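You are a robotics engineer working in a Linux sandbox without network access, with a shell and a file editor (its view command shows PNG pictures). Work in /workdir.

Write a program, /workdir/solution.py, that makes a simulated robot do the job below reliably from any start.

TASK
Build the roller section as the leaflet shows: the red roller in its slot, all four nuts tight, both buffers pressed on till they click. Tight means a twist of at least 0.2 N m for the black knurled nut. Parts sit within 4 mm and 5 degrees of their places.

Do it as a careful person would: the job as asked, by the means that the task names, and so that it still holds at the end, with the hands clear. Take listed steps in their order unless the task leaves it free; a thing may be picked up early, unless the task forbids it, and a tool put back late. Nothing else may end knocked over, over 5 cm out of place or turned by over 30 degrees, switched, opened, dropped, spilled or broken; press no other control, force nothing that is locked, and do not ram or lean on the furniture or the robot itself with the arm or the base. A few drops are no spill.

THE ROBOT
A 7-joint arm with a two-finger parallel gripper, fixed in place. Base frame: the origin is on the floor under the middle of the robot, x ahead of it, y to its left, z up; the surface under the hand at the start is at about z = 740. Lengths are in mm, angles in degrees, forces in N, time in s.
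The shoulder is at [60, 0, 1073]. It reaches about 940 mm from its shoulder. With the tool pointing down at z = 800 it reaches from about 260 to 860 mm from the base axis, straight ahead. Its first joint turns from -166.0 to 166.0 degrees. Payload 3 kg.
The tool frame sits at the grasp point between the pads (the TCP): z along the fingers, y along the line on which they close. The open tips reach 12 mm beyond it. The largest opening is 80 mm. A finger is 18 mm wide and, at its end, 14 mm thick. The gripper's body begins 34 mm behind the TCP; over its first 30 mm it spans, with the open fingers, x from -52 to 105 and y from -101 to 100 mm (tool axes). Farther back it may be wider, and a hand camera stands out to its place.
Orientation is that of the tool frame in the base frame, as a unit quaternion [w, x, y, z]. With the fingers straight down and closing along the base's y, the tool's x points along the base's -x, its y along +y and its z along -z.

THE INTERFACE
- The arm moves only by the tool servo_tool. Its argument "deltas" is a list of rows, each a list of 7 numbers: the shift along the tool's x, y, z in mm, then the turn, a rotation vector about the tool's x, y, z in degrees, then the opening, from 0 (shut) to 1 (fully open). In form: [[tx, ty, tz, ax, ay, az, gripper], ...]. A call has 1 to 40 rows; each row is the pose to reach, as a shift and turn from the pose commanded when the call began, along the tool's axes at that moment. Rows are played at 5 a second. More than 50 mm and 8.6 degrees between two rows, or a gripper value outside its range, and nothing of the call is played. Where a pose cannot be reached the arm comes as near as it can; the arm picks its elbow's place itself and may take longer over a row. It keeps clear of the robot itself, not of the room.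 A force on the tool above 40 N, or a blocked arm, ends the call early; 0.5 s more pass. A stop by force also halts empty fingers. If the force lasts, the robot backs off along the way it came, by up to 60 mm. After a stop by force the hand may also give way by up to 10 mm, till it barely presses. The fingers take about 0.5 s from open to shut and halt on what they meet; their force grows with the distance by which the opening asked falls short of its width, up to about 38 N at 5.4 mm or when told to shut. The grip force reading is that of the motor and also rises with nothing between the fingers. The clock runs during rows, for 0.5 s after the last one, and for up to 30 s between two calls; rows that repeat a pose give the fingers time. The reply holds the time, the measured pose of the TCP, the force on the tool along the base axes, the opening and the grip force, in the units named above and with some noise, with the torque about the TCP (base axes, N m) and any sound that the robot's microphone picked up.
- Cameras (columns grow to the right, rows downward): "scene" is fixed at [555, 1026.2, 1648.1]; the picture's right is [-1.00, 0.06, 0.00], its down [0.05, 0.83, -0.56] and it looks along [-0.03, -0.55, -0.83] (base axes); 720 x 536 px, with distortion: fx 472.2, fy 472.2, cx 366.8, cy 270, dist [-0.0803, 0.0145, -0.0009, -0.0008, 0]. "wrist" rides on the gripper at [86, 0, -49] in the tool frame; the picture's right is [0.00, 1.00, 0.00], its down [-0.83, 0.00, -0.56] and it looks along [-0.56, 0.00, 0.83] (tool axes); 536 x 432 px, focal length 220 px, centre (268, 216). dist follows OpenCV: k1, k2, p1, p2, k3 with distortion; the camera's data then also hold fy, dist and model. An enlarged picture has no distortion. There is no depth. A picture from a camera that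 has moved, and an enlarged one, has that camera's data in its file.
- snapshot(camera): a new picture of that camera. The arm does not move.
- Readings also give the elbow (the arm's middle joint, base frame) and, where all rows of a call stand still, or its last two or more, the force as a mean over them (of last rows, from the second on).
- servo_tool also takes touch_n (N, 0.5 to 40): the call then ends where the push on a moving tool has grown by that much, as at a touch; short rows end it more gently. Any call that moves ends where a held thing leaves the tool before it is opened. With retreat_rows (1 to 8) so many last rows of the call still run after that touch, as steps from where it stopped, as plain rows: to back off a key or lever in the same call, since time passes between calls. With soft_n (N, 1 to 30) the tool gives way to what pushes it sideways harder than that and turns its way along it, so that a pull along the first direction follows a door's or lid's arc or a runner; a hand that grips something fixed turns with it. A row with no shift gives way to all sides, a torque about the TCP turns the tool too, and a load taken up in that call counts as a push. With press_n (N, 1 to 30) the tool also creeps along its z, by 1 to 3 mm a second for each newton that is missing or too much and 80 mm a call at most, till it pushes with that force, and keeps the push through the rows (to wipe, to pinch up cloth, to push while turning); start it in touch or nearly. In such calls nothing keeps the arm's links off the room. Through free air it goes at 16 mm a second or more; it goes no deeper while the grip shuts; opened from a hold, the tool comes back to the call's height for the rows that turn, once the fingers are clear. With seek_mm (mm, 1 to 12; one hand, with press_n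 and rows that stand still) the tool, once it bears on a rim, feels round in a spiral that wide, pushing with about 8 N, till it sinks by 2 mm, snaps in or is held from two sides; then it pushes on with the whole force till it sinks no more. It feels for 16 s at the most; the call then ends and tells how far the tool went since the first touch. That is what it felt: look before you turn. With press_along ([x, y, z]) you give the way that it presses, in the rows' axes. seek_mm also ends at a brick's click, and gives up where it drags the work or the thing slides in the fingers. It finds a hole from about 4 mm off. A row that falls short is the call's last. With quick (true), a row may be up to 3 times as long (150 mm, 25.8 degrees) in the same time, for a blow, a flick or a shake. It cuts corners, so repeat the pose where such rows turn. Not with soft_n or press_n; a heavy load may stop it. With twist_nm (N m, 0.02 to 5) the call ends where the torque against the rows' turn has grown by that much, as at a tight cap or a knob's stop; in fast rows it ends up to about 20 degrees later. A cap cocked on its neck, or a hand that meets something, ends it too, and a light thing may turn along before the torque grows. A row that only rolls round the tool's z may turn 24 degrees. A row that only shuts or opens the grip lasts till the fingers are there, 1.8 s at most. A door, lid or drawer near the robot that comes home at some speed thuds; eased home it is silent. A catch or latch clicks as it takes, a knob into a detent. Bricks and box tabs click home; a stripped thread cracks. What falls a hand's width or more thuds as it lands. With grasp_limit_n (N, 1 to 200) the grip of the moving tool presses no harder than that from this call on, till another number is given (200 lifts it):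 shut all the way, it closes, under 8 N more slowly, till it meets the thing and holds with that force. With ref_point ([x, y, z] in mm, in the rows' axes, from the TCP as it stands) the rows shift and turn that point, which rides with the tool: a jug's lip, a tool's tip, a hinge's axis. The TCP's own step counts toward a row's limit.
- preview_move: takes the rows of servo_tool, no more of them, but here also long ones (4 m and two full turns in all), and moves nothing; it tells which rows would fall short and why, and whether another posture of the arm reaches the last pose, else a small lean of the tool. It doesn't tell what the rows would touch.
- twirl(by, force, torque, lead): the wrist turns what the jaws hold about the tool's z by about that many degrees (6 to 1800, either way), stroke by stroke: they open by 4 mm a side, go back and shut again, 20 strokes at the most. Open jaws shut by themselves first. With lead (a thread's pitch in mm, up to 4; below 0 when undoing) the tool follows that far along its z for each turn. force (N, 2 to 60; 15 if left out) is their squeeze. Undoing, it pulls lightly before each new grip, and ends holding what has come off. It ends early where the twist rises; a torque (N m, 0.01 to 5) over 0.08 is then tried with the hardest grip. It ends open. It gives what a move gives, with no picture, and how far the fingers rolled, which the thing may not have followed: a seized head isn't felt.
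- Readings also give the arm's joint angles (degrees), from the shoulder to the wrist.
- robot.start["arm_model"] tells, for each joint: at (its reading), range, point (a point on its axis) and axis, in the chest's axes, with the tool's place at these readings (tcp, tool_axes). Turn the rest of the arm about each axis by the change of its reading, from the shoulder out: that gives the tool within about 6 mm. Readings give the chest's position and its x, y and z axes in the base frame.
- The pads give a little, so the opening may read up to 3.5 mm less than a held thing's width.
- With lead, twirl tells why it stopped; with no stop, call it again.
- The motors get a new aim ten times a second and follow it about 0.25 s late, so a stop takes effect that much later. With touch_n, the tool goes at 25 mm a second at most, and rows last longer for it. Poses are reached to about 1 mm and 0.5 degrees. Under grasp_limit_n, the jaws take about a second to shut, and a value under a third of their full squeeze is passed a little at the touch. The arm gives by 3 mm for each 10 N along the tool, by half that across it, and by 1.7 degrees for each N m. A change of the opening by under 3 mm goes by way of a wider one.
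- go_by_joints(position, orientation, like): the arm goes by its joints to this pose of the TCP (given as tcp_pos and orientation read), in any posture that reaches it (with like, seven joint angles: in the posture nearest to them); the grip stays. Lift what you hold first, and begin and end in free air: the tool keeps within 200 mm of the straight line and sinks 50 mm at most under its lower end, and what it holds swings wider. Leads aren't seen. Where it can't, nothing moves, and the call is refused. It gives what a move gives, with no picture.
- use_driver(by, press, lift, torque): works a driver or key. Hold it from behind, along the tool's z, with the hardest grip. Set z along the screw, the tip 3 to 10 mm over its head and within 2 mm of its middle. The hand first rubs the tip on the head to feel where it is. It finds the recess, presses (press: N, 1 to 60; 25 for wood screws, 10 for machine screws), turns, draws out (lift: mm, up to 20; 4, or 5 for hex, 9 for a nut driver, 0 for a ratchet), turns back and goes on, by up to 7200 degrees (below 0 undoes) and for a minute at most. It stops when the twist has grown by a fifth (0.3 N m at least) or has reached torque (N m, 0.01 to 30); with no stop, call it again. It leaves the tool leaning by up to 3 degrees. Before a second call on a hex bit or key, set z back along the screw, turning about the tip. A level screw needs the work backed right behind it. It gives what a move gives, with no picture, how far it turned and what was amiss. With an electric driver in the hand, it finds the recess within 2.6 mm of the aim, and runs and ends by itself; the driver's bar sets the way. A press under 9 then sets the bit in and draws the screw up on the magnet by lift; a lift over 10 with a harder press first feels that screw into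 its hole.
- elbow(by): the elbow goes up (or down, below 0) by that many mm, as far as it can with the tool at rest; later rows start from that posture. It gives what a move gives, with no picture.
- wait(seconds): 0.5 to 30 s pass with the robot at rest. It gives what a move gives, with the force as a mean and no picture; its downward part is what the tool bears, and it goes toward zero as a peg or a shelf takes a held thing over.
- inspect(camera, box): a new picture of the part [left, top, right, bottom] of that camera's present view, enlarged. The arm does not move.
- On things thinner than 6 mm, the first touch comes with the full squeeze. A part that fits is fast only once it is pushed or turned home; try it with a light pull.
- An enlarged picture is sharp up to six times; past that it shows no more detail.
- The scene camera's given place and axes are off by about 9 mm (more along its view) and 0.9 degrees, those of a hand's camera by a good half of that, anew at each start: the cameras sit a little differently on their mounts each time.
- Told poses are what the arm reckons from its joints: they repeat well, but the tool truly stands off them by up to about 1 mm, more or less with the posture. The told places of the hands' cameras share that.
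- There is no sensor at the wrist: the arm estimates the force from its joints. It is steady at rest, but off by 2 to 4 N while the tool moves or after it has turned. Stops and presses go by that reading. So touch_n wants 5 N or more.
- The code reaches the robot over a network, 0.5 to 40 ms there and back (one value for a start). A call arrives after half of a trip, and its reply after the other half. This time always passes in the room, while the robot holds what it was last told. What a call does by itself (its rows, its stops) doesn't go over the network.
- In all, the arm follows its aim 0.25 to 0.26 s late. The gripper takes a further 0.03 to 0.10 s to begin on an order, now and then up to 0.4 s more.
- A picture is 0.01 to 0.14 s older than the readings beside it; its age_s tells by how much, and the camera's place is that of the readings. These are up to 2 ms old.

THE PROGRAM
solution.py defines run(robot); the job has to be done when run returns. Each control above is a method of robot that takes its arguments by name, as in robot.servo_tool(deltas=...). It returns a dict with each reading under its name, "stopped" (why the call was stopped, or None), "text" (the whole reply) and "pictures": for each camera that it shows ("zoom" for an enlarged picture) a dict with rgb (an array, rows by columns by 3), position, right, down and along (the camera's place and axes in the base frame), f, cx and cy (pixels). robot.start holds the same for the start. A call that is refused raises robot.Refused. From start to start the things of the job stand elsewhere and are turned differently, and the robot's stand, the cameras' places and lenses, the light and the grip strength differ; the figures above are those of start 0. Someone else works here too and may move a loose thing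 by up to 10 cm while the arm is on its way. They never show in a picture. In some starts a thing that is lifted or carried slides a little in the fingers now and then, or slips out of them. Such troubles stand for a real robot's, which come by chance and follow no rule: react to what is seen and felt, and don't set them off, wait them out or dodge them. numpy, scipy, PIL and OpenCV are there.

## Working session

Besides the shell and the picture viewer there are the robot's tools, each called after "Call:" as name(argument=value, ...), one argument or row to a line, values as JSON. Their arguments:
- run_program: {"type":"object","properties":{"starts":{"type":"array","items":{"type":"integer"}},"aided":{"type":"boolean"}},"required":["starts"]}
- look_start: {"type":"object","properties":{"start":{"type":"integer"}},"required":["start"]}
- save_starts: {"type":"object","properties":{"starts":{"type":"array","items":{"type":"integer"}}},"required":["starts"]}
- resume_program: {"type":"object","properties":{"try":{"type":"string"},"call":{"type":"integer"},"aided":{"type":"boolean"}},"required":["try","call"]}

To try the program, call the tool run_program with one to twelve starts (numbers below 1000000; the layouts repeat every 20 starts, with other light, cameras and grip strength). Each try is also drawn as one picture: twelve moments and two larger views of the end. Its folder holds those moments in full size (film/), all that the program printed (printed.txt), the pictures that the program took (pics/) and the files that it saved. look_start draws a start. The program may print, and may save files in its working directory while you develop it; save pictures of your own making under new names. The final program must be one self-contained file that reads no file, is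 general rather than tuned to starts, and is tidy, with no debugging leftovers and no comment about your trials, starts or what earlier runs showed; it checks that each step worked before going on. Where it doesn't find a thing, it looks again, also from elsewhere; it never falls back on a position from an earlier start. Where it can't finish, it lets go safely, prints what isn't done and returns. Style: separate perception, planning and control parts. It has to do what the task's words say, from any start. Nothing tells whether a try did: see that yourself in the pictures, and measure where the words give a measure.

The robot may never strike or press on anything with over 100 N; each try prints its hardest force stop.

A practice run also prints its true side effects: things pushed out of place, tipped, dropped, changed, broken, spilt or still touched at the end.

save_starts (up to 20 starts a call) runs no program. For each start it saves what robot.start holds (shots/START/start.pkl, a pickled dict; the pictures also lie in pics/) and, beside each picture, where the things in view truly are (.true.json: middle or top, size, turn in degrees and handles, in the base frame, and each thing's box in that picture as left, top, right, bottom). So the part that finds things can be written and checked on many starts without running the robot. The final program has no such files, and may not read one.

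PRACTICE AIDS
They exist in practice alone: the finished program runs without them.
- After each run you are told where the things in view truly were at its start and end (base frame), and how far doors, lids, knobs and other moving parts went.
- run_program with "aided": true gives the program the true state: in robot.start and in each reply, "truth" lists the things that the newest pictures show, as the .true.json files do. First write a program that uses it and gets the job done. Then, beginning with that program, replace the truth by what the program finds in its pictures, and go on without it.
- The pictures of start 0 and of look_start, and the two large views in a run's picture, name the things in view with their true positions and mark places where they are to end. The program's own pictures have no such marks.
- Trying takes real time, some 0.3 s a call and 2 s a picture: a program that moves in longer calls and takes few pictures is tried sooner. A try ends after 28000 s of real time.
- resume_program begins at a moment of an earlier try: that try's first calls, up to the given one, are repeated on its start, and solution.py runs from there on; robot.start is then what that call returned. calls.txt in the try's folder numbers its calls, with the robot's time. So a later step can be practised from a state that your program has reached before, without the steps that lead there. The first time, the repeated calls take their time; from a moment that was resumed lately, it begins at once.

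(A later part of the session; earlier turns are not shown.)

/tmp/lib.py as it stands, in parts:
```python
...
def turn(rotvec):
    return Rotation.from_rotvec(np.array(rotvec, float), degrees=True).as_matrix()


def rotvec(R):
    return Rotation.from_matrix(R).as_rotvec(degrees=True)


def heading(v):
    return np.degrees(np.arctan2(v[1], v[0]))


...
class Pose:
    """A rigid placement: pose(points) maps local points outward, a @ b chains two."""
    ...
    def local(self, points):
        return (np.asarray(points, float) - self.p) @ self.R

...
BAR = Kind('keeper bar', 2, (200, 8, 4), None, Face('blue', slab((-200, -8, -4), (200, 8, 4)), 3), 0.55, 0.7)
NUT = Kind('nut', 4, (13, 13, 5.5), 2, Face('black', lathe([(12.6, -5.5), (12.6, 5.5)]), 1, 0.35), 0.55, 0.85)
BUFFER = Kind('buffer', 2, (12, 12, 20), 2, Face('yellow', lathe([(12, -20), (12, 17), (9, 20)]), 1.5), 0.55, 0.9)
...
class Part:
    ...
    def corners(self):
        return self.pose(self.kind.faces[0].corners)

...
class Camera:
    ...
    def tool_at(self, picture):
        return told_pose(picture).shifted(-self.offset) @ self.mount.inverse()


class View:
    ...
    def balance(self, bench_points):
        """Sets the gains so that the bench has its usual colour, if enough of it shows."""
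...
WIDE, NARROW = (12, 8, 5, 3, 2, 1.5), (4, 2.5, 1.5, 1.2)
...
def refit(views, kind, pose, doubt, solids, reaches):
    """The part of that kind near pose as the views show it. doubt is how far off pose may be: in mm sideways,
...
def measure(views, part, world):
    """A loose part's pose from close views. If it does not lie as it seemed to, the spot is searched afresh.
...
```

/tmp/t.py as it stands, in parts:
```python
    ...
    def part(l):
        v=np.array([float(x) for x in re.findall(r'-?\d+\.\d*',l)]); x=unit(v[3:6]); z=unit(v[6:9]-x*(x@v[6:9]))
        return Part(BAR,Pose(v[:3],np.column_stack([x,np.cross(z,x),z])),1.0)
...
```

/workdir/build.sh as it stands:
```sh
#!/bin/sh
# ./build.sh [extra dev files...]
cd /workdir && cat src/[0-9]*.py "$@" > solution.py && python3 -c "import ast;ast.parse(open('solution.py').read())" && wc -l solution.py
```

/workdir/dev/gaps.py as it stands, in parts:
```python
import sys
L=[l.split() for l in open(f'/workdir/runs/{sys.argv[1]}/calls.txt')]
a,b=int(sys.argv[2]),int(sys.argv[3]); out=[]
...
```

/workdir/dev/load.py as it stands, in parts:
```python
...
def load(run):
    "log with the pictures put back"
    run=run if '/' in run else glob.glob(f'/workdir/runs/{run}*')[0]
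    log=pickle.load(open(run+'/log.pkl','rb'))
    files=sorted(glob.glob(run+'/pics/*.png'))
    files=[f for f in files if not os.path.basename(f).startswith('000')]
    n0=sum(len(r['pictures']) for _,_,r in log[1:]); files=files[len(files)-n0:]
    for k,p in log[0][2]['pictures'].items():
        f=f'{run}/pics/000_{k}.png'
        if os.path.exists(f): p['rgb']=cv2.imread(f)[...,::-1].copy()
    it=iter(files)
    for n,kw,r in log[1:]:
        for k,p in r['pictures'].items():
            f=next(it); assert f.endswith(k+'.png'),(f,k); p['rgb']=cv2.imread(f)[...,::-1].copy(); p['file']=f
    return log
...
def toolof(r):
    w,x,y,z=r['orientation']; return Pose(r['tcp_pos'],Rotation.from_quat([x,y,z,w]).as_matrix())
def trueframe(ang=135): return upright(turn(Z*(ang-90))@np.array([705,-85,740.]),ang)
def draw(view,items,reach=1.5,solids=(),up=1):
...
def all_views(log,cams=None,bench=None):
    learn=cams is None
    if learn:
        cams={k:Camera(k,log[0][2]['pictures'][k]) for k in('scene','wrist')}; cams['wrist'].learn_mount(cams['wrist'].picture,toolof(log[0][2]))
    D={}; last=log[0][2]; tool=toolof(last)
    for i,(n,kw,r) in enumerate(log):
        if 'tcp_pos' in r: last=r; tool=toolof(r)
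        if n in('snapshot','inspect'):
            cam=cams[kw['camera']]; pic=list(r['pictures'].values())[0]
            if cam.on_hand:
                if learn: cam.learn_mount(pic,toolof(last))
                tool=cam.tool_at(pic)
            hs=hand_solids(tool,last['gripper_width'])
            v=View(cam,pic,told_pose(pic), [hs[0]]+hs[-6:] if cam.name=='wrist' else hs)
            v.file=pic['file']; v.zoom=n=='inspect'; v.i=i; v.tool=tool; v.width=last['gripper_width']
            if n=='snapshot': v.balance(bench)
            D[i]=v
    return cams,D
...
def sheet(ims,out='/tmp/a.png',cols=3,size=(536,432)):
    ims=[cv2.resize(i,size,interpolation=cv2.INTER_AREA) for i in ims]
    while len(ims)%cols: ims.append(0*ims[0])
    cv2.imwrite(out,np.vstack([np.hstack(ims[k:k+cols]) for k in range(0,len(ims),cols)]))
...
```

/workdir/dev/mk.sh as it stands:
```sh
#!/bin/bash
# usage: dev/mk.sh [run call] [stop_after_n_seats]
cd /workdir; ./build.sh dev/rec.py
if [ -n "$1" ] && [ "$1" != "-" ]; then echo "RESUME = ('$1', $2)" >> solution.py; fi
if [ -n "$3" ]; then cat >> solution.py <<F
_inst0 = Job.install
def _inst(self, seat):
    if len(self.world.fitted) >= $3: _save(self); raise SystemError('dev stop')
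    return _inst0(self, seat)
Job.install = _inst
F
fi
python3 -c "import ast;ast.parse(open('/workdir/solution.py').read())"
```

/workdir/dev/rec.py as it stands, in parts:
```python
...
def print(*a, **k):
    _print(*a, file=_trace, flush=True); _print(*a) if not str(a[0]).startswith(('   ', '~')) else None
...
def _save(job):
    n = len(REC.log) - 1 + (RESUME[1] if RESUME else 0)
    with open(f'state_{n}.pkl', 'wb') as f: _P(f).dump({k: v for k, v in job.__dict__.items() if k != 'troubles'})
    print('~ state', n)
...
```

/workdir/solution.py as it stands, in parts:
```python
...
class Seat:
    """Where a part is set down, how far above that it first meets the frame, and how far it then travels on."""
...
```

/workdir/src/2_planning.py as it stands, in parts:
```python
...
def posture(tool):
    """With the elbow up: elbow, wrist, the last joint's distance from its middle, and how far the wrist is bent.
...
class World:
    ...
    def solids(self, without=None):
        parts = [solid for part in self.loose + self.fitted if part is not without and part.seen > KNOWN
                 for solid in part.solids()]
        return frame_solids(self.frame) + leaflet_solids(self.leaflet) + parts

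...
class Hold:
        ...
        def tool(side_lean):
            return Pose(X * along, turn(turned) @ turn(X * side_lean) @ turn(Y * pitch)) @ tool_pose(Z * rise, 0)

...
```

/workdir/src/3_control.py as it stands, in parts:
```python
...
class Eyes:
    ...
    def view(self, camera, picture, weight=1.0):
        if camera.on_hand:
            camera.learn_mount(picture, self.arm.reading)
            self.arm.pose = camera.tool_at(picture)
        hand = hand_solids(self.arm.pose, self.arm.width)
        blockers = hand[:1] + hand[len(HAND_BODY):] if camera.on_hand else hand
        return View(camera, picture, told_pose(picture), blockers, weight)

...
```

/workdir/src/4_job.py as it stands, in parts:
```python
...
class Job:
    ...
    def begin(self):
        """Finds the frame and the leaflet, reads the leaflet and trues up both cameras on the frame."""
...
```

View /tmp/a.png

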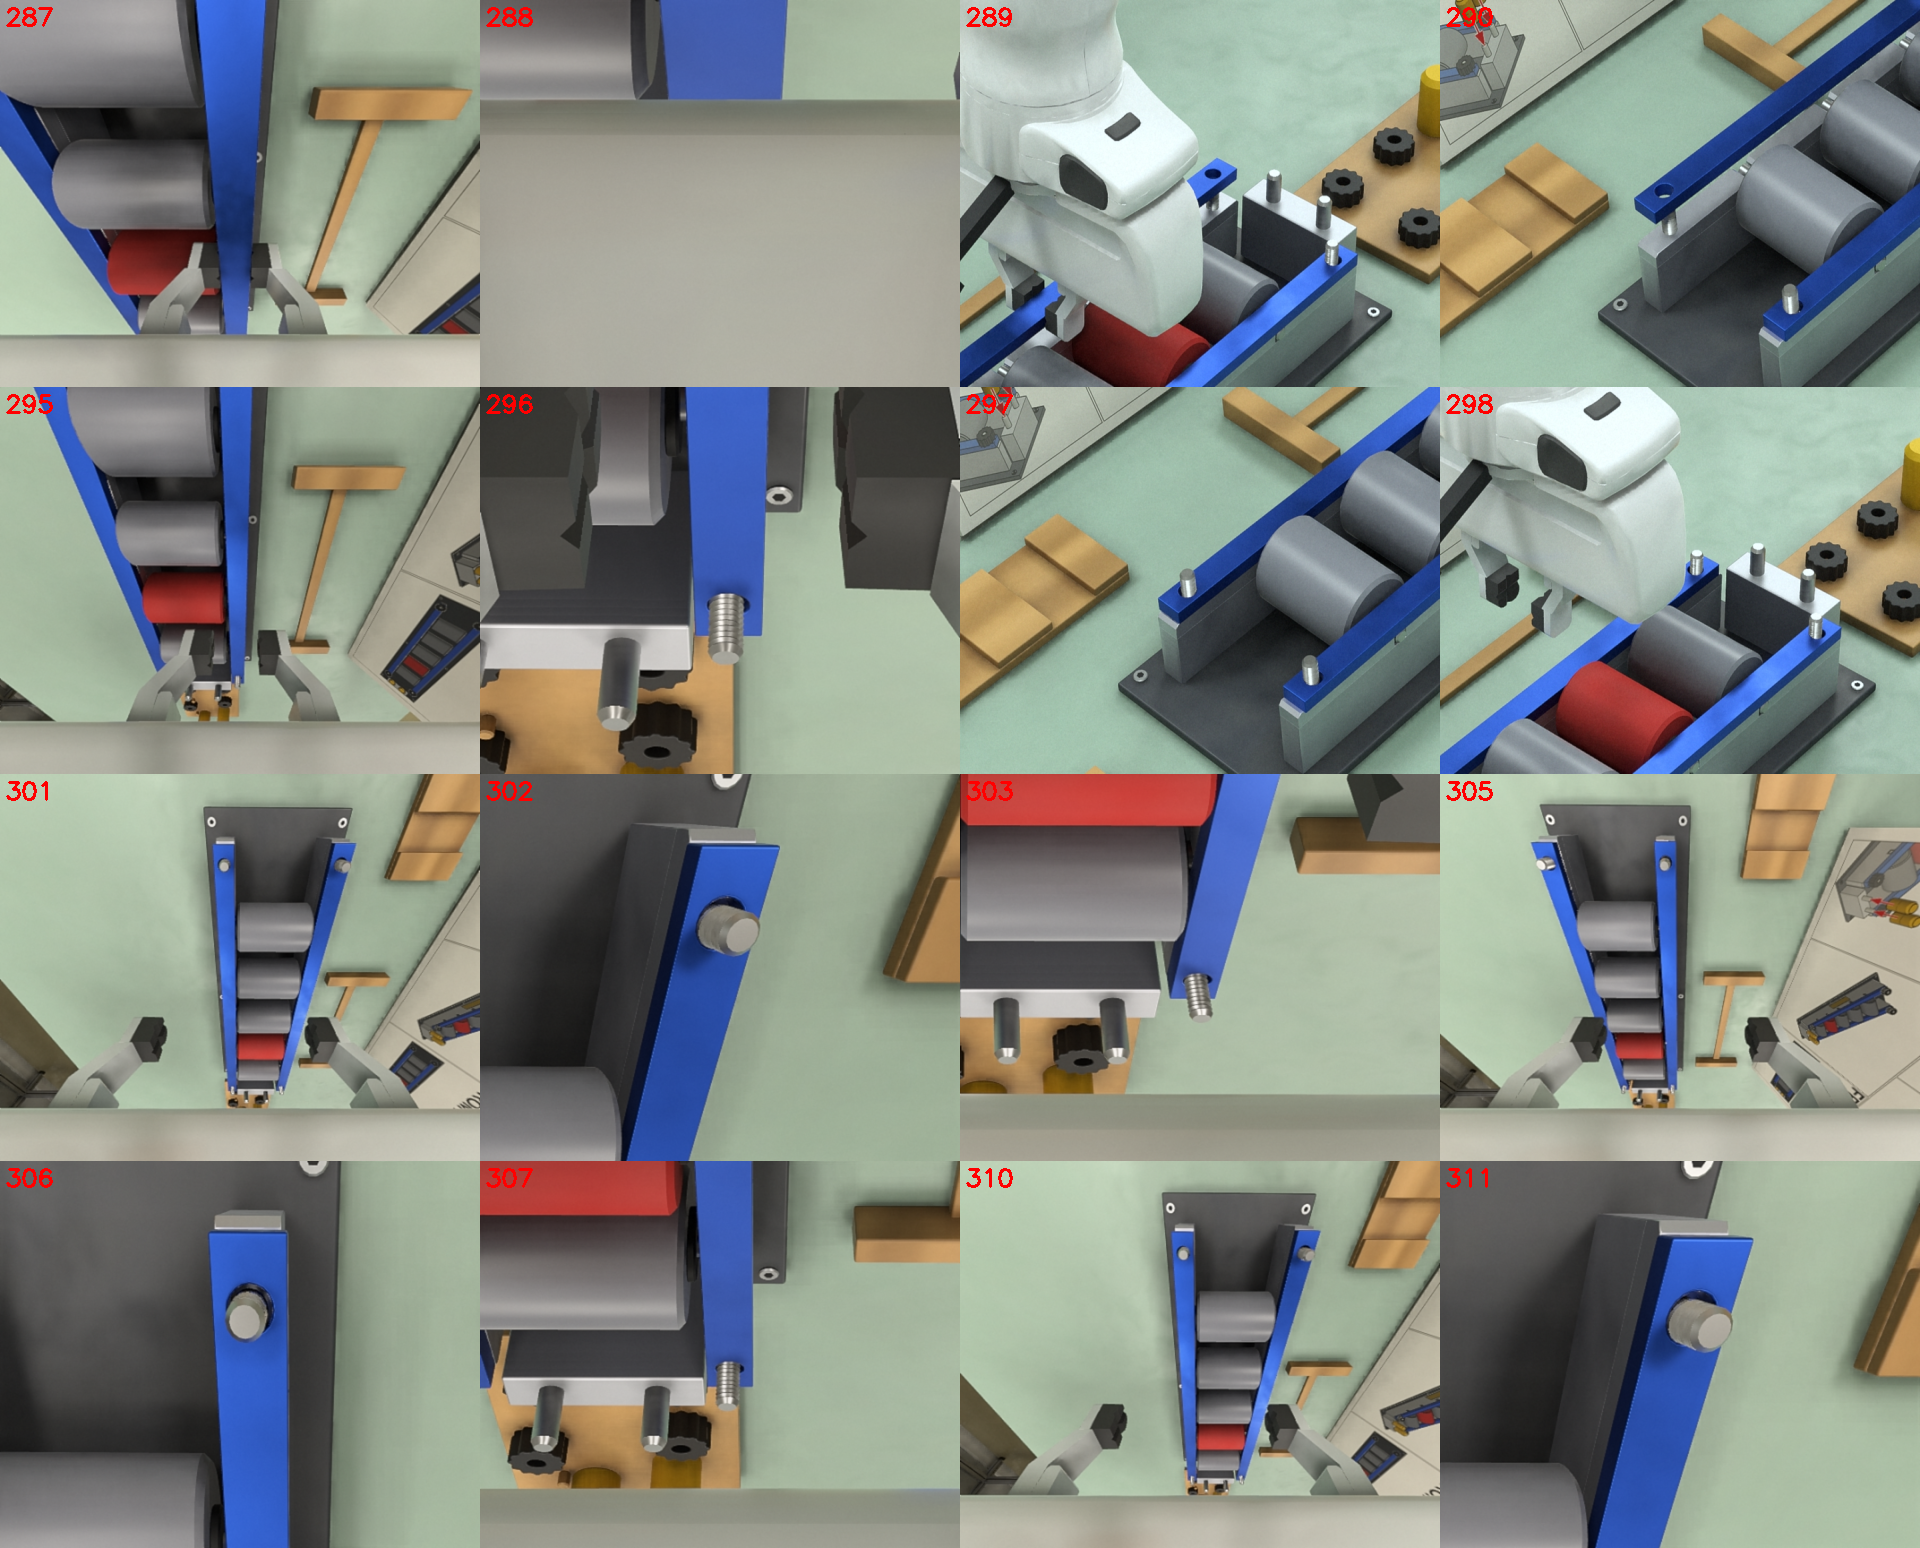

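Call:
save_starts(
  starts=[205],
)

```text
shots/205: start.pkl, pics/000_scene.true.json, pics/000_wrist.true.json
```

```bash
cd /workdir; cat runs/064_start205/pics/340_zoom.json; echo; sed -n 1,214p src/1_perception.py
```

```text
{"position": [724.2, 324.5, 944.6], "right": [-0.7051, -0.7091, -0.0014], "down": [-0.5872, 0.5829, 0.5617], "along": [-0.3975, 0.3969, -0.8273], "f": 818.4, "cx": -148.9, "cy": 595.7, "age_s": 0.049}

# ======================================================================================
# Perception
# ======================================================================================

BENCH_RGB = np.array([0.90, 1.0, 0.88])
# Ranges of lightness, red over blue and green over both, each as (low, high, softness).
COLOURS = {
    'bench': ((0.3, 9, 0.1), (-0.1, 0.13, 0.06), (0.07, 0.2, 0.03)),
    'paper': ((0.55, 9, 0.15), (0.05, 0.27, 0.04), (-0.02, 0.075, 0.03)),
    'steel': ((0.85, 9, 0.7), (-0.3, 0.3, 0.1), (-0.1, 0.09, 0.06)),
    'dark': ((-9, 0.58, 0.25), (-0.4, 0.3, 0.2), (-0.2, 0.12, 0.08)),
    'black': ((-9, 0.48, 0.2), (-0.4, 0.65, 0.2), (-0.2, 0.12, 0.08)),
    'grey': ((0.27, 1.15, 0.14), (-0.25, 0.09, 0.08), (-0.1, 0.06, 0.04)),
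    'lit grey': ((0.47, 1.15, 0.2), (-0.25, 0.09, 0.08), (-0.1, 0.06, 0.04)),
    'wood': ((0.3, 9, 0.1), (0.38, 1.0, 0.15), (0.0, 0.22, 0.06)),
    'yellow': ((0.15, 9, 0.1), (0.8, 9, 0.3), (0.27, 9, 0.15)),
    'red': ((0.15, 9, 0.1), (0.55, 9, 0.4), (-9, -0.25, 0.2)),
    'blue': ((0.1, 9, 0.1), (-9, -0.5, 0.4), (-9, 9, 1)),
}


def likeness(colour, rgb):
    """How well balanced pixels fit a colour's name, from 0 to 1."""
    r, g, b = np.moveaxis(rgb + 0.03, -1, 0)
    fit = 1.0
    for value, (low, high, soft) in zip(((r + g + b) / 3, np.log(r / b), np.log(g * g / (r * b)) / 2), COLOURS[colour]):
        fit = fit * np.clip(np.minimum(value - low, high - value) / soft + 0.5, 0, 1)
    return fit


def told_pose(picture):
    axes = np.column_stack([picture[key] for key in ('right', 'down', 'along')])
    return Pose(picture['position'], Rotation.from_matrix(axes).as_matrix())


class Camera:
    """A camera's gain for each colour, and the correction that takes its told pose to its true one."""

    def __init__(self, name, picture):
        self.name, self.picture, self.on_hand = name, picture, name == 'wrist'
        self.gain, self.correction = None, Pose()
        self.samples, self.mount, self.offset = [], Pose(HAND_CAMERA), np.zeros(3)

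    def learn_mount(self, picture, tool):
        """The hand camera's told pose is the tool's with a mount on it, plus an offset that is fixed in the room."""
        self.samples.append((tool, told_pose(picture)))
        rows = [np.hstack([tool.R, np.eye(3)]) for tool, _ in self.samples] + [0.1 * np.eye(3, 6)]
        misfits = [told.p - tool(HAND_CAMERA) for tool, told in self.samples] + [np.zeros(3)]
        shift, self.offset = np.linalg.lstsq(np.vstack(rows), np.concatenate(misfits))[0].reshape(2, 3)
        axes = Rotation.from_matrix([tool.R.T @ told.R for tool, told in self.samples]).mean().as_matrix()
        self.mount = Pose(HAND_CAMERA + shift, axes)

    def tool_at(self, picture):
        return told_pose(picture).shifted(-self.offset) @ self.mount.inverse()


class View:
    """One picture, with where it was taken from and what of the robot stood in its way."""

    def __init__(self, camera, picture, told, blockers, weight=1.0):
        self.camera, self.told, self.blockers, self.weight = camera, told, blockers, weight
        self.rgb = cv2.GaussianBlur(np.asarray(picture['rgb'], np.float32), (0, 0), 0.7)
        self.size = np.array(self.rgb.shape[1::-1])
        self.focal = np.array([picture['f'], picture.get('fy', picture['f'])])
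        self.centre = np.array([picture['cx'], picture['cy']]) - 0.5
        self.dist, self.gain = picture.get('dist'), camera.gain

    pose = property(lambda self: self.told.shifted(-self.camera.offset) @ self.camera.correction)

    def project(self, points):
        q = self.pose.local(points)
        xy = q[..., :2] / np.maximum(q[..., 2:], 1.0)
        if self.dist is not None:
            k1, k2, p1, p2, k3 = self.dist
            r2 = np.minimum((xy ** 2).sum(axis=-1, keepdims=True), 1.5)
            skew = 2 * (xy @ [p2, p1])[..., None]
            xy = xy * (1 + r2 * (k1 + r2 * (k2 + r2 * k3)) + skew) + r2 * [p2, p1]
        return xy * self.focal + self.centre

    def scale(self, points):
        """Pixels per mm at the points."""
        return self.focal[0] / np.maximum(self.pose.local(points)[..., 2], 1.0)

    def shows(self, points, solids=()):
        pixels, eye = self.project(points), self.pose.p
        shown = ((pixels > 3) & (pixels < self.size - 4)).all(axis=1)
        nearer = points + 4 * unit(eye - points)
        for solid in (*self.blockers, *solids):
            if shown.any():
                shown[shown] = ~solid.hides(eye, nearer[shown], 0.7)
        return shown

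    def sample(self, pixels):
        """Balanced colours at a two-dimensional array of pixels."""
        return self.gain * cv2.remap(self.rgb, pixels.astype(np.float32), None, cv2.INTER_LINEAR,
                                     borderMode=cv2.BORDER_REPLICATE)

    def balance(self, bench_points):
        """Sets the gains so that the bench has its usual colour, if enough of it shows."""
        points = bench_points[self.shows(bench_points)]
        if len(points) < 40:
            return
        self.gain = 1.0
        raw = self.sample(self.project(points)[None])[0] + 1
        green = np.log(raw[:, 1] ** 2 / (raw[:, 0] * raw[:, 2])) / 2
        bench = (green > 0.06) & (green < 0.25) & (raw[:, 1] > 0.95 * raw[:, 0]) & (raw[:, 1] > 90)
        if bench.sum() >= 30 or self.camera.gain is None:
            self.camera.gain = BENCH_RGB / np.median(raw[bench] if bench.sum() >= 30 else raw, axis=0)
        self.gain = self.camera.gain


class Trace:
    """The edges that one view shows near the outlines of a model's convex faces."""

    STEPS = np.arange(-27, 24)

    def __init__(self, view, pose, faces, solids, reach):
        self.view = view
        outlines = [self.outline(pose, face) for face in faces]
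        points, normals = (np.vstack(column) for column in zip(*outlines))
        colours = np.repeat([face.colour for face in faces], [len(o[0]) for o in outlines])
        shown = view.shows(pose(points), solids)
        self.points, self.normals, self.shown = points[shown], normals[shown], shown.sum()
        self.share = self.shown / sum(face.rim / face.spacing for face in faces)
        self.targets, self.scale = view.project(pose(self.points)), view.scale(pose(self.points))
        if self.shown:
            self.search(colours[shown], reach)
        self.noise = np.hypot(0.35, max(faces[0].ragged, 0 if view.camera.on_hand else 0.3) * self.scale)

    def outline(self, pose, face):
        corners = face.corners[self.view.pose.local(pose(face.corners))[:, 2] > 8]
        if len(corners) < 3:
            return np.zeros((0, 3)), np.zeros((0, 2))
        pixels = self.view.project(pose(corners))
        ring = cv2.convexHull(pixels.astype(np.float32), returnPoints=False)[:, 0]
        ring = np.append(ring, ring[0])
        run = np.append(0, np.cumsum(np.linalg.norm(np.diff(corners[ring], axis=0), axis=1)))
        at = np.arange(face.spacing / 2, run[-1], face.spacing)
        points = np.column_stack([np.interp(at, run, corners[ring, k]) for k in range(3)])
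        tangents = unit(np.diff(pixels[ring], axis=0))[np.searchsorted(run, at) - 1]
        return points, tangents[:, ::-1] * [1, -1]

    def search(self, colours, reach):
        """Moves each target along its normal to the best edge, and drops those that find none."""
        pitch = np.maximum(max(reach / 20, 0.25) * self.scale, 0.6)
        lines = self.targets[:, None] + (pitch[:, None] * self.STEPS)[..., None] * self.normals[:, None]
        rgb = self.view.sample(lines)
        own = np.zeros(rgb.shape[:2])
        for colour in set(colours):
            own[colours == colour] = likeness(colour, rgb[colours == colour])
        steps = self.STEPS[7:-3]

        def along(values, shift):
            return values[:, 7 + shift:7 + shift + len(steps)]

        contrast = np.linalg.norm(along(rgb, 1) - along(rgb, -1), axis=2)
        offset = pitch[:, None] * steps / np.maximum(reach * self.scale, 2.5)[:, None]
        inside = np.max([along(own, -2), along(own, -3), 0.4 * along(own, -7)], axis=0)
        outside = np.minimum(along(own, 2), along(own, 3))
        merit = np.sqrt(contrast) * inside * (1 - 0.75 * outside) * np.exp(-offset ** 2) * (abs(offset) <= 1)
        rows, best = np.arange(len(rgb)), merit.argmax(axis=1).clip(3, merit.shape[1] - 4)
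        found = (merit[rows, best] > 0.05) & (contrast[rows, best] > 0.05)
        for _ in range(2):
            best = best + np.stack([contrast[rows, best + k] for k in (-1, 0, 1)]).argmax(axis=0) - 1
        before, peak, after = (contrast[rows, best + k] for k in (-1, 0, 1))
        shift = np.clip((after - before) / np.maximum(4 * peak - 2 * before - 2 * after, 1e-6), -0.5, 0.5)
        self.targets = self.targets + (pitch * (steps[best] + shift))[:, None] * self.normals
        self.points, self.normals, self.targets, self.scale = (
            array[found] for array in (self.points, self.normals, self.targets, self.scale))

    def misfit(self, pose, swell):
        """How far the outline, swollen by so many mm, lies outside the edges, in units of their noise."""
        pixels = ((self.view.project(pose(self.points)) - self.targets) * self.normals).sum(axis=1)
        return (pixels + swell * self.scale) / self.noise


def align(views, faces, place, spread, solids, reaches):
    """Finds the values x, each expected within its spread of zero, for which the faces at place(x) fit
    the edges in the views. Returns that pose and the share of the visible outline that bears it out."""
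    spread = np.append(spread, 0.25)
    x = np.zeros(len(spread))
    for reach in reaches:
        pose = place(x[:-1] * spread[:-1])
        traces = [Trace(view, pose, faces, solids(pose), reach) for view in views]

        def misfit(values):
            placed = place(values[:-1] * spread[:-1])
            return np.concatenate([trace.misfit(placed, values[-1] * spread[-1]) for trace in traces])

        errors = misfit(x)
        slopes = np.column_stack([(misfit(x + 0.01 * axis) - errors) / 0.01 for axis in np.eye(len(x))])
        tolerance = np.concatenate([np.maximum(reach * t.scale / t.noise / 3, 1.5) for t in traces])
        trust = np.concatenate([np.full(len(t.points), t.view.weight * min(1, 40 / max(t.shown, 1))) for t in traces])
        step = np.zeros(len(x))
        for _ in range(6):
            weights = trust / tolerance / (1 + ((errors + slopes @ step) / tolerance) ** 2) ** 2
            step = -np.linalg.solve(slopes.T * weights @ slopes + np.eye(len(x)), slopes.T * weights @ errors + x)
        x += step
        x[-1] = np.clip(x[-1], -1.5, 1.5)
    matched = np.sum(abs(misfit(x)) < 4)
    shown = sum(trace.shown for trace in traces)
    return place(x[:-1] * spread[:-1]), matched / max(shown, 1) * min(1, 4 * sum(t.share for t in traces))


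WIDE, NARROW = (12, 8, 5, 3, 2, 1.5), (4, 2.5, 1.5, 1.2)
# How high above the bench a loose part's underside may be: on a holder, hung between the rails, on top of the frame.
LEVELS = (7, 24, 52)


def refit(views, kind, pose, doubt, solids, reaches):
    """The part of that kind near pose as the views show it. doubt is how far off pose may be: in mm sideways,
    in mm up or down, and in degrees."""
    if not views:
```

```bash
cd /workdir; sed -n 150,294p src/0_geometry.py
```

```text
        q = q[(abs(q) > self.half - 1e-6).any(axis=1)]
        if self.round_axis is not None:
            across, radius = np.arange(3) != self.round_axis, self.half[self.round_axis - 1]
            q[:, across] *= radius / np.maximum(np.linalg.norm(q[:, across], axis=1, keepdims=True), radius)
        return self.pose(q)


# The frame's axes: x along the rails towards the buffers, z up from the bench.
BENCH_Z = 740.0
PLATE_HALF, PLATE_TOP = (225.0, 66.0), 6.0
RAIL_Y, RAIL_HALF, RAIL_TOP = 45.0, (200.0, 7.0), 47.0
SLOTS, SLOT_MOUTH, AXLE_Z = 64.0 * np.arange(-2, 3), 6.3, 42.0
STUD_X, STUD_TOP, HOLE_RIM = 186.0, 66.0, 9.0
BLOCK_X, BLOCK_HALF_Y, BLOCK_TOP = (204.0, 224.5), 35.5, 50.0
PIN_X, PIN_Y, PIN_TOP = 213.0, 19.0, 68.5
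THREAD_PITCH, NUT_TRAVEL, KNURL_PITCH = 1.25, 7.5, 30.0

# The leaflet's axes: x along its foot, y from the foot to the back of its stand, z up.
LEAFLET_HALF, LEAFLET_SHEET, LEAFLET_LEAN, LEAFLET_BASE = 210.0, 300.0, 28.5, 190.0
SHEET = Pose(R=turn(X * (90 - LEAFLET_LEAN)))
TOP_VIEW_MIDDLE, TOP_VIEW_HALF = (128.0, 68.0, 0.0), (76.0, 40.0)


def lathe(profile, count=48):
    return np.vstack([circle(radius, count) + Z * height for radius, height in profile])


def slab(low, high):
    """Corners of a box, with more points between them so that any part of it can be cut off."""
    return grid(*[np.linspace(a, b, int(np.ceil((b - a) / 25)) + 1) for a, b in zip(low, high)])


class Face:
    """A convex shape of one colour, whose outline is sampled at the given spacing and may be ragged."""

    def __init__(self, colour, corners, spacing, ragged=0.12):
        self.colour, self.corners, self.spacing, self.ragged = colour, corners, spacing, ragged
        self.rim = 2 * np.sort(np.ptp(corners, axis=0))[1:].sum()


RAIL_PIECES = list(zip([-RAIL_HALF[0] + 2, *(SLOTS + SLOT_MOUTH)], [*(SLOTS - SLOT_MOUTH), RAIL_HALF[0] - 2]))


def frame_faces(rail_pieces):
    return [Face('dark', slab((-PLATE_HALF[0], -PLATE_HALF[1], 0), (*PLATE_HALF, PLATE_TOP)), 6),
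            Face('steel', slab((BLOCK_X[0], -BLOCK_HALF_Y, BLOCK_TOP), (BLOCK_X[1], BLOCK_HALF_Y, BLOCK_TOP)), 4),
            *[Face('steel', slab((start, y - RAIL_HALF[1], RAIL_TOP), (end, y + RAIL_HALF[1], RAIL_TOP)), 4)
              for start, end in rail_pieces for y in (-RAIL_Y, RAIL_Y)]]


# From afar a slot's two sides are easily mixed up, so the plain frame leaves the slots out.
PLAIN_FRAME, SLOTTED_FRAME = frame_faces([(RAIL_PIECES[0][0], RAIL_PIECES[-1][1])]), frame_faces(RAIL_PIECES)
LEAFLET_FACES = [Face('paper', SHEET(slab((-LEAFLET_HALF, 3, 0), (LEAFLET_HALF, LEAFLET_SHEET, 0))), 8)]


class Kind:
    """A sort of part: how many there are, its size about its middle, the axis it is round about, the shape it
    shows, how much of that outline proves it, and how much leaves no doubt about its pose."""

    def __init__(self, name, count, half, round_axis, face, proof, sure):
        self.name, self.count, self.half, self.round_axis = name, count, np.array(half, float), round_axis
        self.faces, self.proof, self.sure = [face], proof, sure


DRUM_LENGTH = 68.0
DRUM = lathe([(22, -34), (24, -32), (24, 32), (22, 34)]) @ turn(X * 90)
GREY_ROLLER = Kind('grey roller', 4, (24, 37, 24), 1, Face('grey', DRUM, 2), 0.45, 0.65)
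RED_ROLLER = Kind('red roller', 1, (24, 37, 24), 1, Face('red', DRUM, 2), 0.45, 0.8)
BAR = Kind('keeper bar', 2, (200, 8, 4), None, Face('blue', slab((-200, -8, -4), (200, 8, 4)), 3), 0.55, 0.7)
NUT = Kind('nut', 4, (13, 13, 5.5), 2, Face('black', lathe([(12.6, -5.5), (12.6, 5.5)]), 1, 0.35), 0.55, 0.85)
BUFFER = Kind('buffer', 2, (12, 12, 20), 2, Face('yellow', lathe([(12, -20), (12, 17), (9, 20)]), 1.5), 0.55, 0.9)
ROLLERS = (GREY_ROLLER, RED_ROLLER)
KINDS = (*ROLLERS, BAR, NUT, BUFFER)


class Part:
    """One part where it was seen, with the share of its outline that the pictures bore out. It is sided if its
    top, along z, can be told from its bottom. A nut goes on one way only, but looks the same from both sides."""

    def __init__(self, kind, pose, seen=0.0, sided=False):
        self.kind, self.pose, self.seen, self.views = kind, pose, seen, []
        self.sided = sided or kind is BUFFER

    def at(self, pose):
        return Part(self.kind, pose, self.seen, self.sided)

    def solids(self):
        if self.kind in ROLLERS:
            return [Solid(self.pose, half, 1) for half in ((24, 34, 24), (11, 37, 11), (4, 52, 4))]
        return [Solid(self.pose, self.kind.half, self.kind.round_axis)]

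    def corners(self):
        return self.pose(self.kind.faces[0].corners)

    def overlaps(self, other, views):
        """Whether this part stands on the other's line of sight in most of the views."""
        spine = self.pose(np.linspace(-0.6, 0.6, 7)[:, None] * X * self.kind.half[0])
        eyes = [view.pose.p for view in views if view.shows(spine).any()]
        return np.mean([other.solids()[0].hides(eye, 2 * spine - eye) for eye in eyes] or [0]) > 0.4


def bar_ends(bar):
    along = BAR.faces[0].corners[:, 0]
    return [bar.corners()[along * end > 145] for end in (-1, 1)]


def frame_solids(frame):
    solids = [Solid.spanning(frame, (-PLATE_HALF[0], -PLATE_HALF[1], 0), (*PLATE_HALF, PLATE_TOP)),
              Solid.spanning(frame, (BLOCK_X[0], -BLOCK_HALF_Y, 0), (BLOCK_X[1], BLOCK_HALF_Y, BLOCK_TOP))]
    for side in (-1, 1):
        solids.append(Solid(frame @ Pose((0, side * RAIL_Y, RAIL_TOP / 2)), (*RAIL_HALF, RAIL_TOP / 2)))
        solids.append(Solid(frame @ Pose((PIN_X, side * PIN_Y, PIN_TOP - 10)), (5, 5, 10), 2))
        solids += [Solid(frame @ Pose((x, side * RAIL_Y, STUD_TOP - 10)), (4, 4, 10), 2)
                   for x in (-STUD_X, STUD_X)]
    return solids


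def leaflet_solids(leaflet):
    return [Solid.spanning(leaflet @ SHEET, (-LEAFLET_HALF, 0, -20), (LEAFLET_HALF, LEAFLET_SHEET, 0)),
            Solid.spanning(leaflet, (-LEAFLET_HALF, 0, 0), (LEAFLET_HALF, LEAFLET_BASE, 4))]


# The hand, in the tool's axes.
TIP, FULL_OPENING, HAND_CAMERA = 12.0, 80.0, (86.0, 0.0, -49.5)
HAND_BODY = [((-31, -101, -100), (31, 101, -34)),
             ((64, -18, -78), (106, 18, -34)),
             ((30, -10, -125), (90, 10, -70)),
             ((-66, -20, -105), (-35, 20, -52)),
             ((-50, -90, -165), (50, 60, -100)),
             ((-52, -52, -260), (52, 52, -165))]


def finger_solids(tool, opening):
    solids = []
    for side in (-1, 1):
        inner = side * opening / 2
        solids.append(Solid.spanning(tool, (-9, inner, -8), (9, inner + side * 14.5, TIP)))
        solids.append(Solid.spanning(tool, (-10, inner + side * 4, -21), (10, inner + side * 20, -8)))
        solids.append(Solid.spanning(tool, (-11, inner, -34), (11, inner + side * 27, -21)))
    return solids


def hand_solids(tool, opening):
    return [Solid.spanning(tool, *span) for span in HAND_BODY] + finger_solids(tool, opening)
```

```bash
cd /workdir/dev; cat > fake.py <<'E'
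from load import *
import json
class Fake:
    "serves a clean run's pictures in order; moves are taken as done"
    class Refused(Exception): pass
    def __init__(s,run,start):
        s.start=pickle.load(open(f'/workdir/shots/{start}/start.pkl','rb'))
        calls=[l.split() for l in open(run+'/calls.txt')]
        s.pc=[int(c[0]) for c in calls if c[3] in('snapshot','inspect')]
        s.fs=[f for f in sorted(glob.glob(run+'/pics/*.png')) if not os.path.basename(f).startswith('000')]
        s.k=0; s.tool=toolof(s.start); s.w=80.
    def pic(s,k):
        f=s.fs[k]; p=json.load(open(f[:-4]+'.json')); p['rgb']=cv2.imread(f)[...,::-1].copy(); p['file']=f; return p
    def seek(s,call): s.k=s.pc.index(call)
    def reply(s):
        x,y,z,w=Rotation.from_matrix(s.tool.R).as_quat()
        return dict(tcp_pos=s.tool.p,orientation=[w,x,y,z],gripper_width=s.w,elbow=posture(s.tool)[0],stopped=None,text='')
    def servo_tool(s,deltas,**k):
        r=deltas[-1]; s.tool=s.tool@Pose(r[:3],turn(np.array(r[3:6]))); s.w=r[6]*80; return s.reply()
    def elbow(s,by): return s.reply()
    def snapshot(s,camera):
        p=s.pic(s.k); assert camera in p['file'],(camera,p['file']); s.k+=1; return dict(pictures={camera:p})
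    def inspect(s,camera,box):
        p=s.pic(s.k); assert 'zoom' in p['file'],p['file']; s.k+=1; return dict(pictures={'zoom':p})
E
cat > q3.py <<'E'
from fake import *
r=Fake('/workdir/runs/064_start205',205); j=Job(r); j.begin(); w=j.world
print('frame',w.frame.p,heading(w.frame.x),'true',trueframe().p, 'corr',j.eyes.wrist.correction.p,rotvec(j.eyes.wrist.correction.R))
def views(calls,width):
    out=[]; j.arm.width=width
    for c in calls:
        p=r.pic(r.pc.index(c)); cam=j.eyes.scene if p['position'][2]>1500 else j.eyes.wrist
        if cam.on_hand: j.arm.reading=cam.tool_at(p)
        v=j.eyes.view(cam,p,1.0 if cam.on_hand else 0.03)
        if 'zoom' not in p['file']: v.balance(j.eyes.bench)
        out.append(v)
    return out
w.fitted=[s.part for s in j.seats[:6]]; w.loose=[p for p in w.loose if p.kind in (NUT,BUFFER)]
seat=j.seats[6]
def rep(name,f):
    off=np.linalg.norm(f.corners()[:, None] - seat.part.corners(), axis=2).min(axis=1).max()
    print(name,'seen %.2f off %.2f'%(f.seen,off),seat.pose.local(f.pose.p),rotvec(seat.pose.R.T@f.pose.R))
V=views([295,296,297,298],25)
f=refit(V,BAR,seat.pose,(2,2,3),w.solids(),WIDE); rep('locate',f)
ims=[draw(v,[(f.pose,BAR.faces)],solids=w.solids()) for v in V]
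for cs in ([301,302,303,305,306,307],[310,311,312,314,315,316]):
    V=views(cs,80); f=measure(V,seat.part,w); rep('inspect',f)
    if cs[0]==301: ims+=[draw(v,[(f.pose,BAR.faces)],solids=w.solids()) for v in V]
sheet(ims,cols=4,size=(480,387))
print('truth',seat.pose.local(np.array([528,407,791.])))
E
python3 q3.py
```

```text
frame [558.93 438.94 740.  ] 134.97279145326024 true [558.61 438.41 740.  ] corr [  1.64  -3.02 -17.07] [-0.78  0.17 -0.06]
locate seen 1.00 off 0.62 [-0.09  0.34  0.16] [-0.32  0.1   0.03]
inspect seen 0.99 off 1.00 [-0.76  0.45  0.11] [ 0.02 -0.07  0.02]
inspect seen 0.99 off 1.15 [-0.79  0.39  0.49] [ 0.02 -0.06  0.01]
truth [-0.71 -0.56  0.01]
```

```bash
cd /workdir; dev/mk.sh - - 7; cat >> solution.py <<'E'
_h0 = Seat.holds
def _h(self, part):
    off = np.linalg.norm(part.corners()[:, None] - self.part.corners(), axis=2).min(axis=1).max()
    print('~ holds', self.name, 'seen %.2f off %.2f' % (part.seen, off), self.pose.local(part.pose.p), rotvec(self.pose.R.T @ part.pose.R))
    return _h0(self, part)
Seat.holds = _h
_rec0 = Job.recover
def _rec(self, seat):
    if seat.name == 'bar 2' and not self.grip:
        _rec.n += 1
        if _rec.n == 2: _save(self); raise SystemError('dev stop')
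    _rec0(self, seat)
_rec.n = 0
Job.recover = _rec
E
python3 -c "import ast;ast.parse(open('solution.py').read())"
```

```text
2053 solution.py
```

Call:
run_program(
  starts=[205],
  aided=true,
)

```text
start 205: the program ran to its end; ended at 690 s after 350 calls; force stops 2, the hardest at 40 N; side effects: none; picture: runs/066_start205/film.png
truly, at the start (base frame, mm): grey drum roller middle [695.0, 90.0, 770.0], turned 135.0 degrees; grey drum roller middle [599.0, 186.0, 770.0], turned 135.0 degrees; grey drum roller middle [827.0, 170.0, 770.0], turned 135.0 degrees; red brake roller middle [647.0, 138.0, 770.0], turned 135.0 degrees; grey drum roller middle [779.0, 218.0, 770.0], turned 135.0 degrees; blue keeper bar middle [436.0, 417.0, 758.0], turned 138.0 degrees; blue keeper bar middle [393.0, 373.0, 758.0], turned 135.0 degrees; black knurled nut middle [383.0, 671.0, 753.0], turned 135.0 degrees; black knurled nut middle [337.0, 727.0, 753.0], turned 131.0 degrees; yellow end buffer middle [289.0, 743.0, 768.0], turned 131.0 degrees; black knurled nut middle [340.0, 629.0, 753.0], turned 135.0 degrees; black knurled nut middle [301.0, 668.0, 753.0], turned 135.0 degrees; yellow end buffer middle [274.0, 700.0, 768.0], turned 139.0 degrees; leaflet middle [340.0, 220.0, 873.0], turned 135.0 degrees
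truly, at the end (base frame, mm): grey drum roller middle [649.0, 347.0, 782.0], turned 135.0 degrees; grey drum roller middle [603.0, 392.0, 782.0], turned 135.0 degrees; grey drum roller middle [558.0, 437.0, 782.0], turned 135.0 degrees; red brake roller middle [514.0, 484.0, 782.0], turned 135.0 degrees; grey drum roller middle [468.0, 528.0, 782.0], turned 135.0 degrees; blue keeper bar middle [591.0, 472.0, 791.0], turned 135.0 degrees; blue keeper bar middle [591.0, 469.0, 799.0], turned 135.0 degrees; black knurled nut middle [383.0, 671.0, 753.0], turned 135.0 degrees; black knurled nut middle [337.0, 727.0, 753.0], turned 131.0 degrees; yellow end buffer middle [289.0, 743.0, 768.0], turned 131.0 degrees; black knurled nut middle [340.0, 629.0, 753.0], turned 135.0 degrees; black knurled nut middle [301.0, 668.0, 753.0], turned 135.0 degrees; yellow end buffer middle [274.0, 700.0, 768.0], turned 139.0 degrees; leaflet middle [340.0, 220.0, 873.0], turned 135.0 degrees
bar 1: bar 1 is not in its place
bar 1: the hand has no room to take the keeper bar
bar 1: the hand has no room to take the keeper bar
bar 1: the hand has no room to take the keeper bar
bar 1: the hand has no room to take the keeper bar
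bar 1: the hand has no room to take the keeper bar
bar 2: a move was stopped: stopped in row 5: the force on the tool passed its limit at 40 N (the readings are from after the stop); the commanded pose is now the measured one
bar 2: a move was stopped: stopped in row 4: the force on the tool passed its limit at 40 N (the readings are from after the stop); the commanded pose is now the measured one
Traceback (most recent call last):
  File "solution.py", line 1918, in build
    self.install(seat)
    ~~~~~~~~~~~~^^^^^^
  File "solution.py", line 2057, in _inst
    return _inst0(self, seat)
  File "solution.py", line 1882, in install
    self.make_way(seat)
    ~~~~~~~~~~~~~^^^^^^
  File "solution.py", line 2004, in g
    print('~ ==', name, getattr(a[0], 'name', '') if a else '', 'real %.0f' % (_time.time() - REC.t0)); r = f(self, *a, **k)
                                                                                                            ~^^^^^^^^^^^^^^^
  File "solution.py", line 1763, in make_way
    self.travel(tool, step=20)
    ~~~~~~~~~~~^^^^^^^^^^^^^^^
  File "solution.py", line 1556, in travel
    arm.move(*stops, step=min(step, 30) if load else step)
    ~~~~~~~~^^^^^^^^^^^^^^^^^^^^^^^^^^^^^^^^^^^^^^^^^^^^^^
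  File "solution.py", line 1336, in move
    raise Trouble(f'a move was stopped: {self.stopped}')
<run_path>.Trouble: a move was stopped: stopped in row 4: the force on the tool passed its limit at 40 N (the readings are from after the stop); the commanded pose is now the measured one

During handling of the above exception, another exception occurred:

Traceback (most recent call last):
  File "solution.py", line 1977, in run
    try: _run(REC)
         ~~~~^^^^^
  File "solution.py", line 1943, in run
    job.build()
    ~~~~~~~~~^^
  File "solution.py", line 1921, in build
    self.recover(seat)
    ~~~~~~~~~~~~^^^^^^
  File "solution.py", line 2069, in _rec
    if _rec.n == 2: _save(self); raise SystemError('dev stop')
                                 ^^^^^^^^^^^^^^^^^^^^^^^^^^^^^
SystemError: dev stop

real time 675.0674779415131
```

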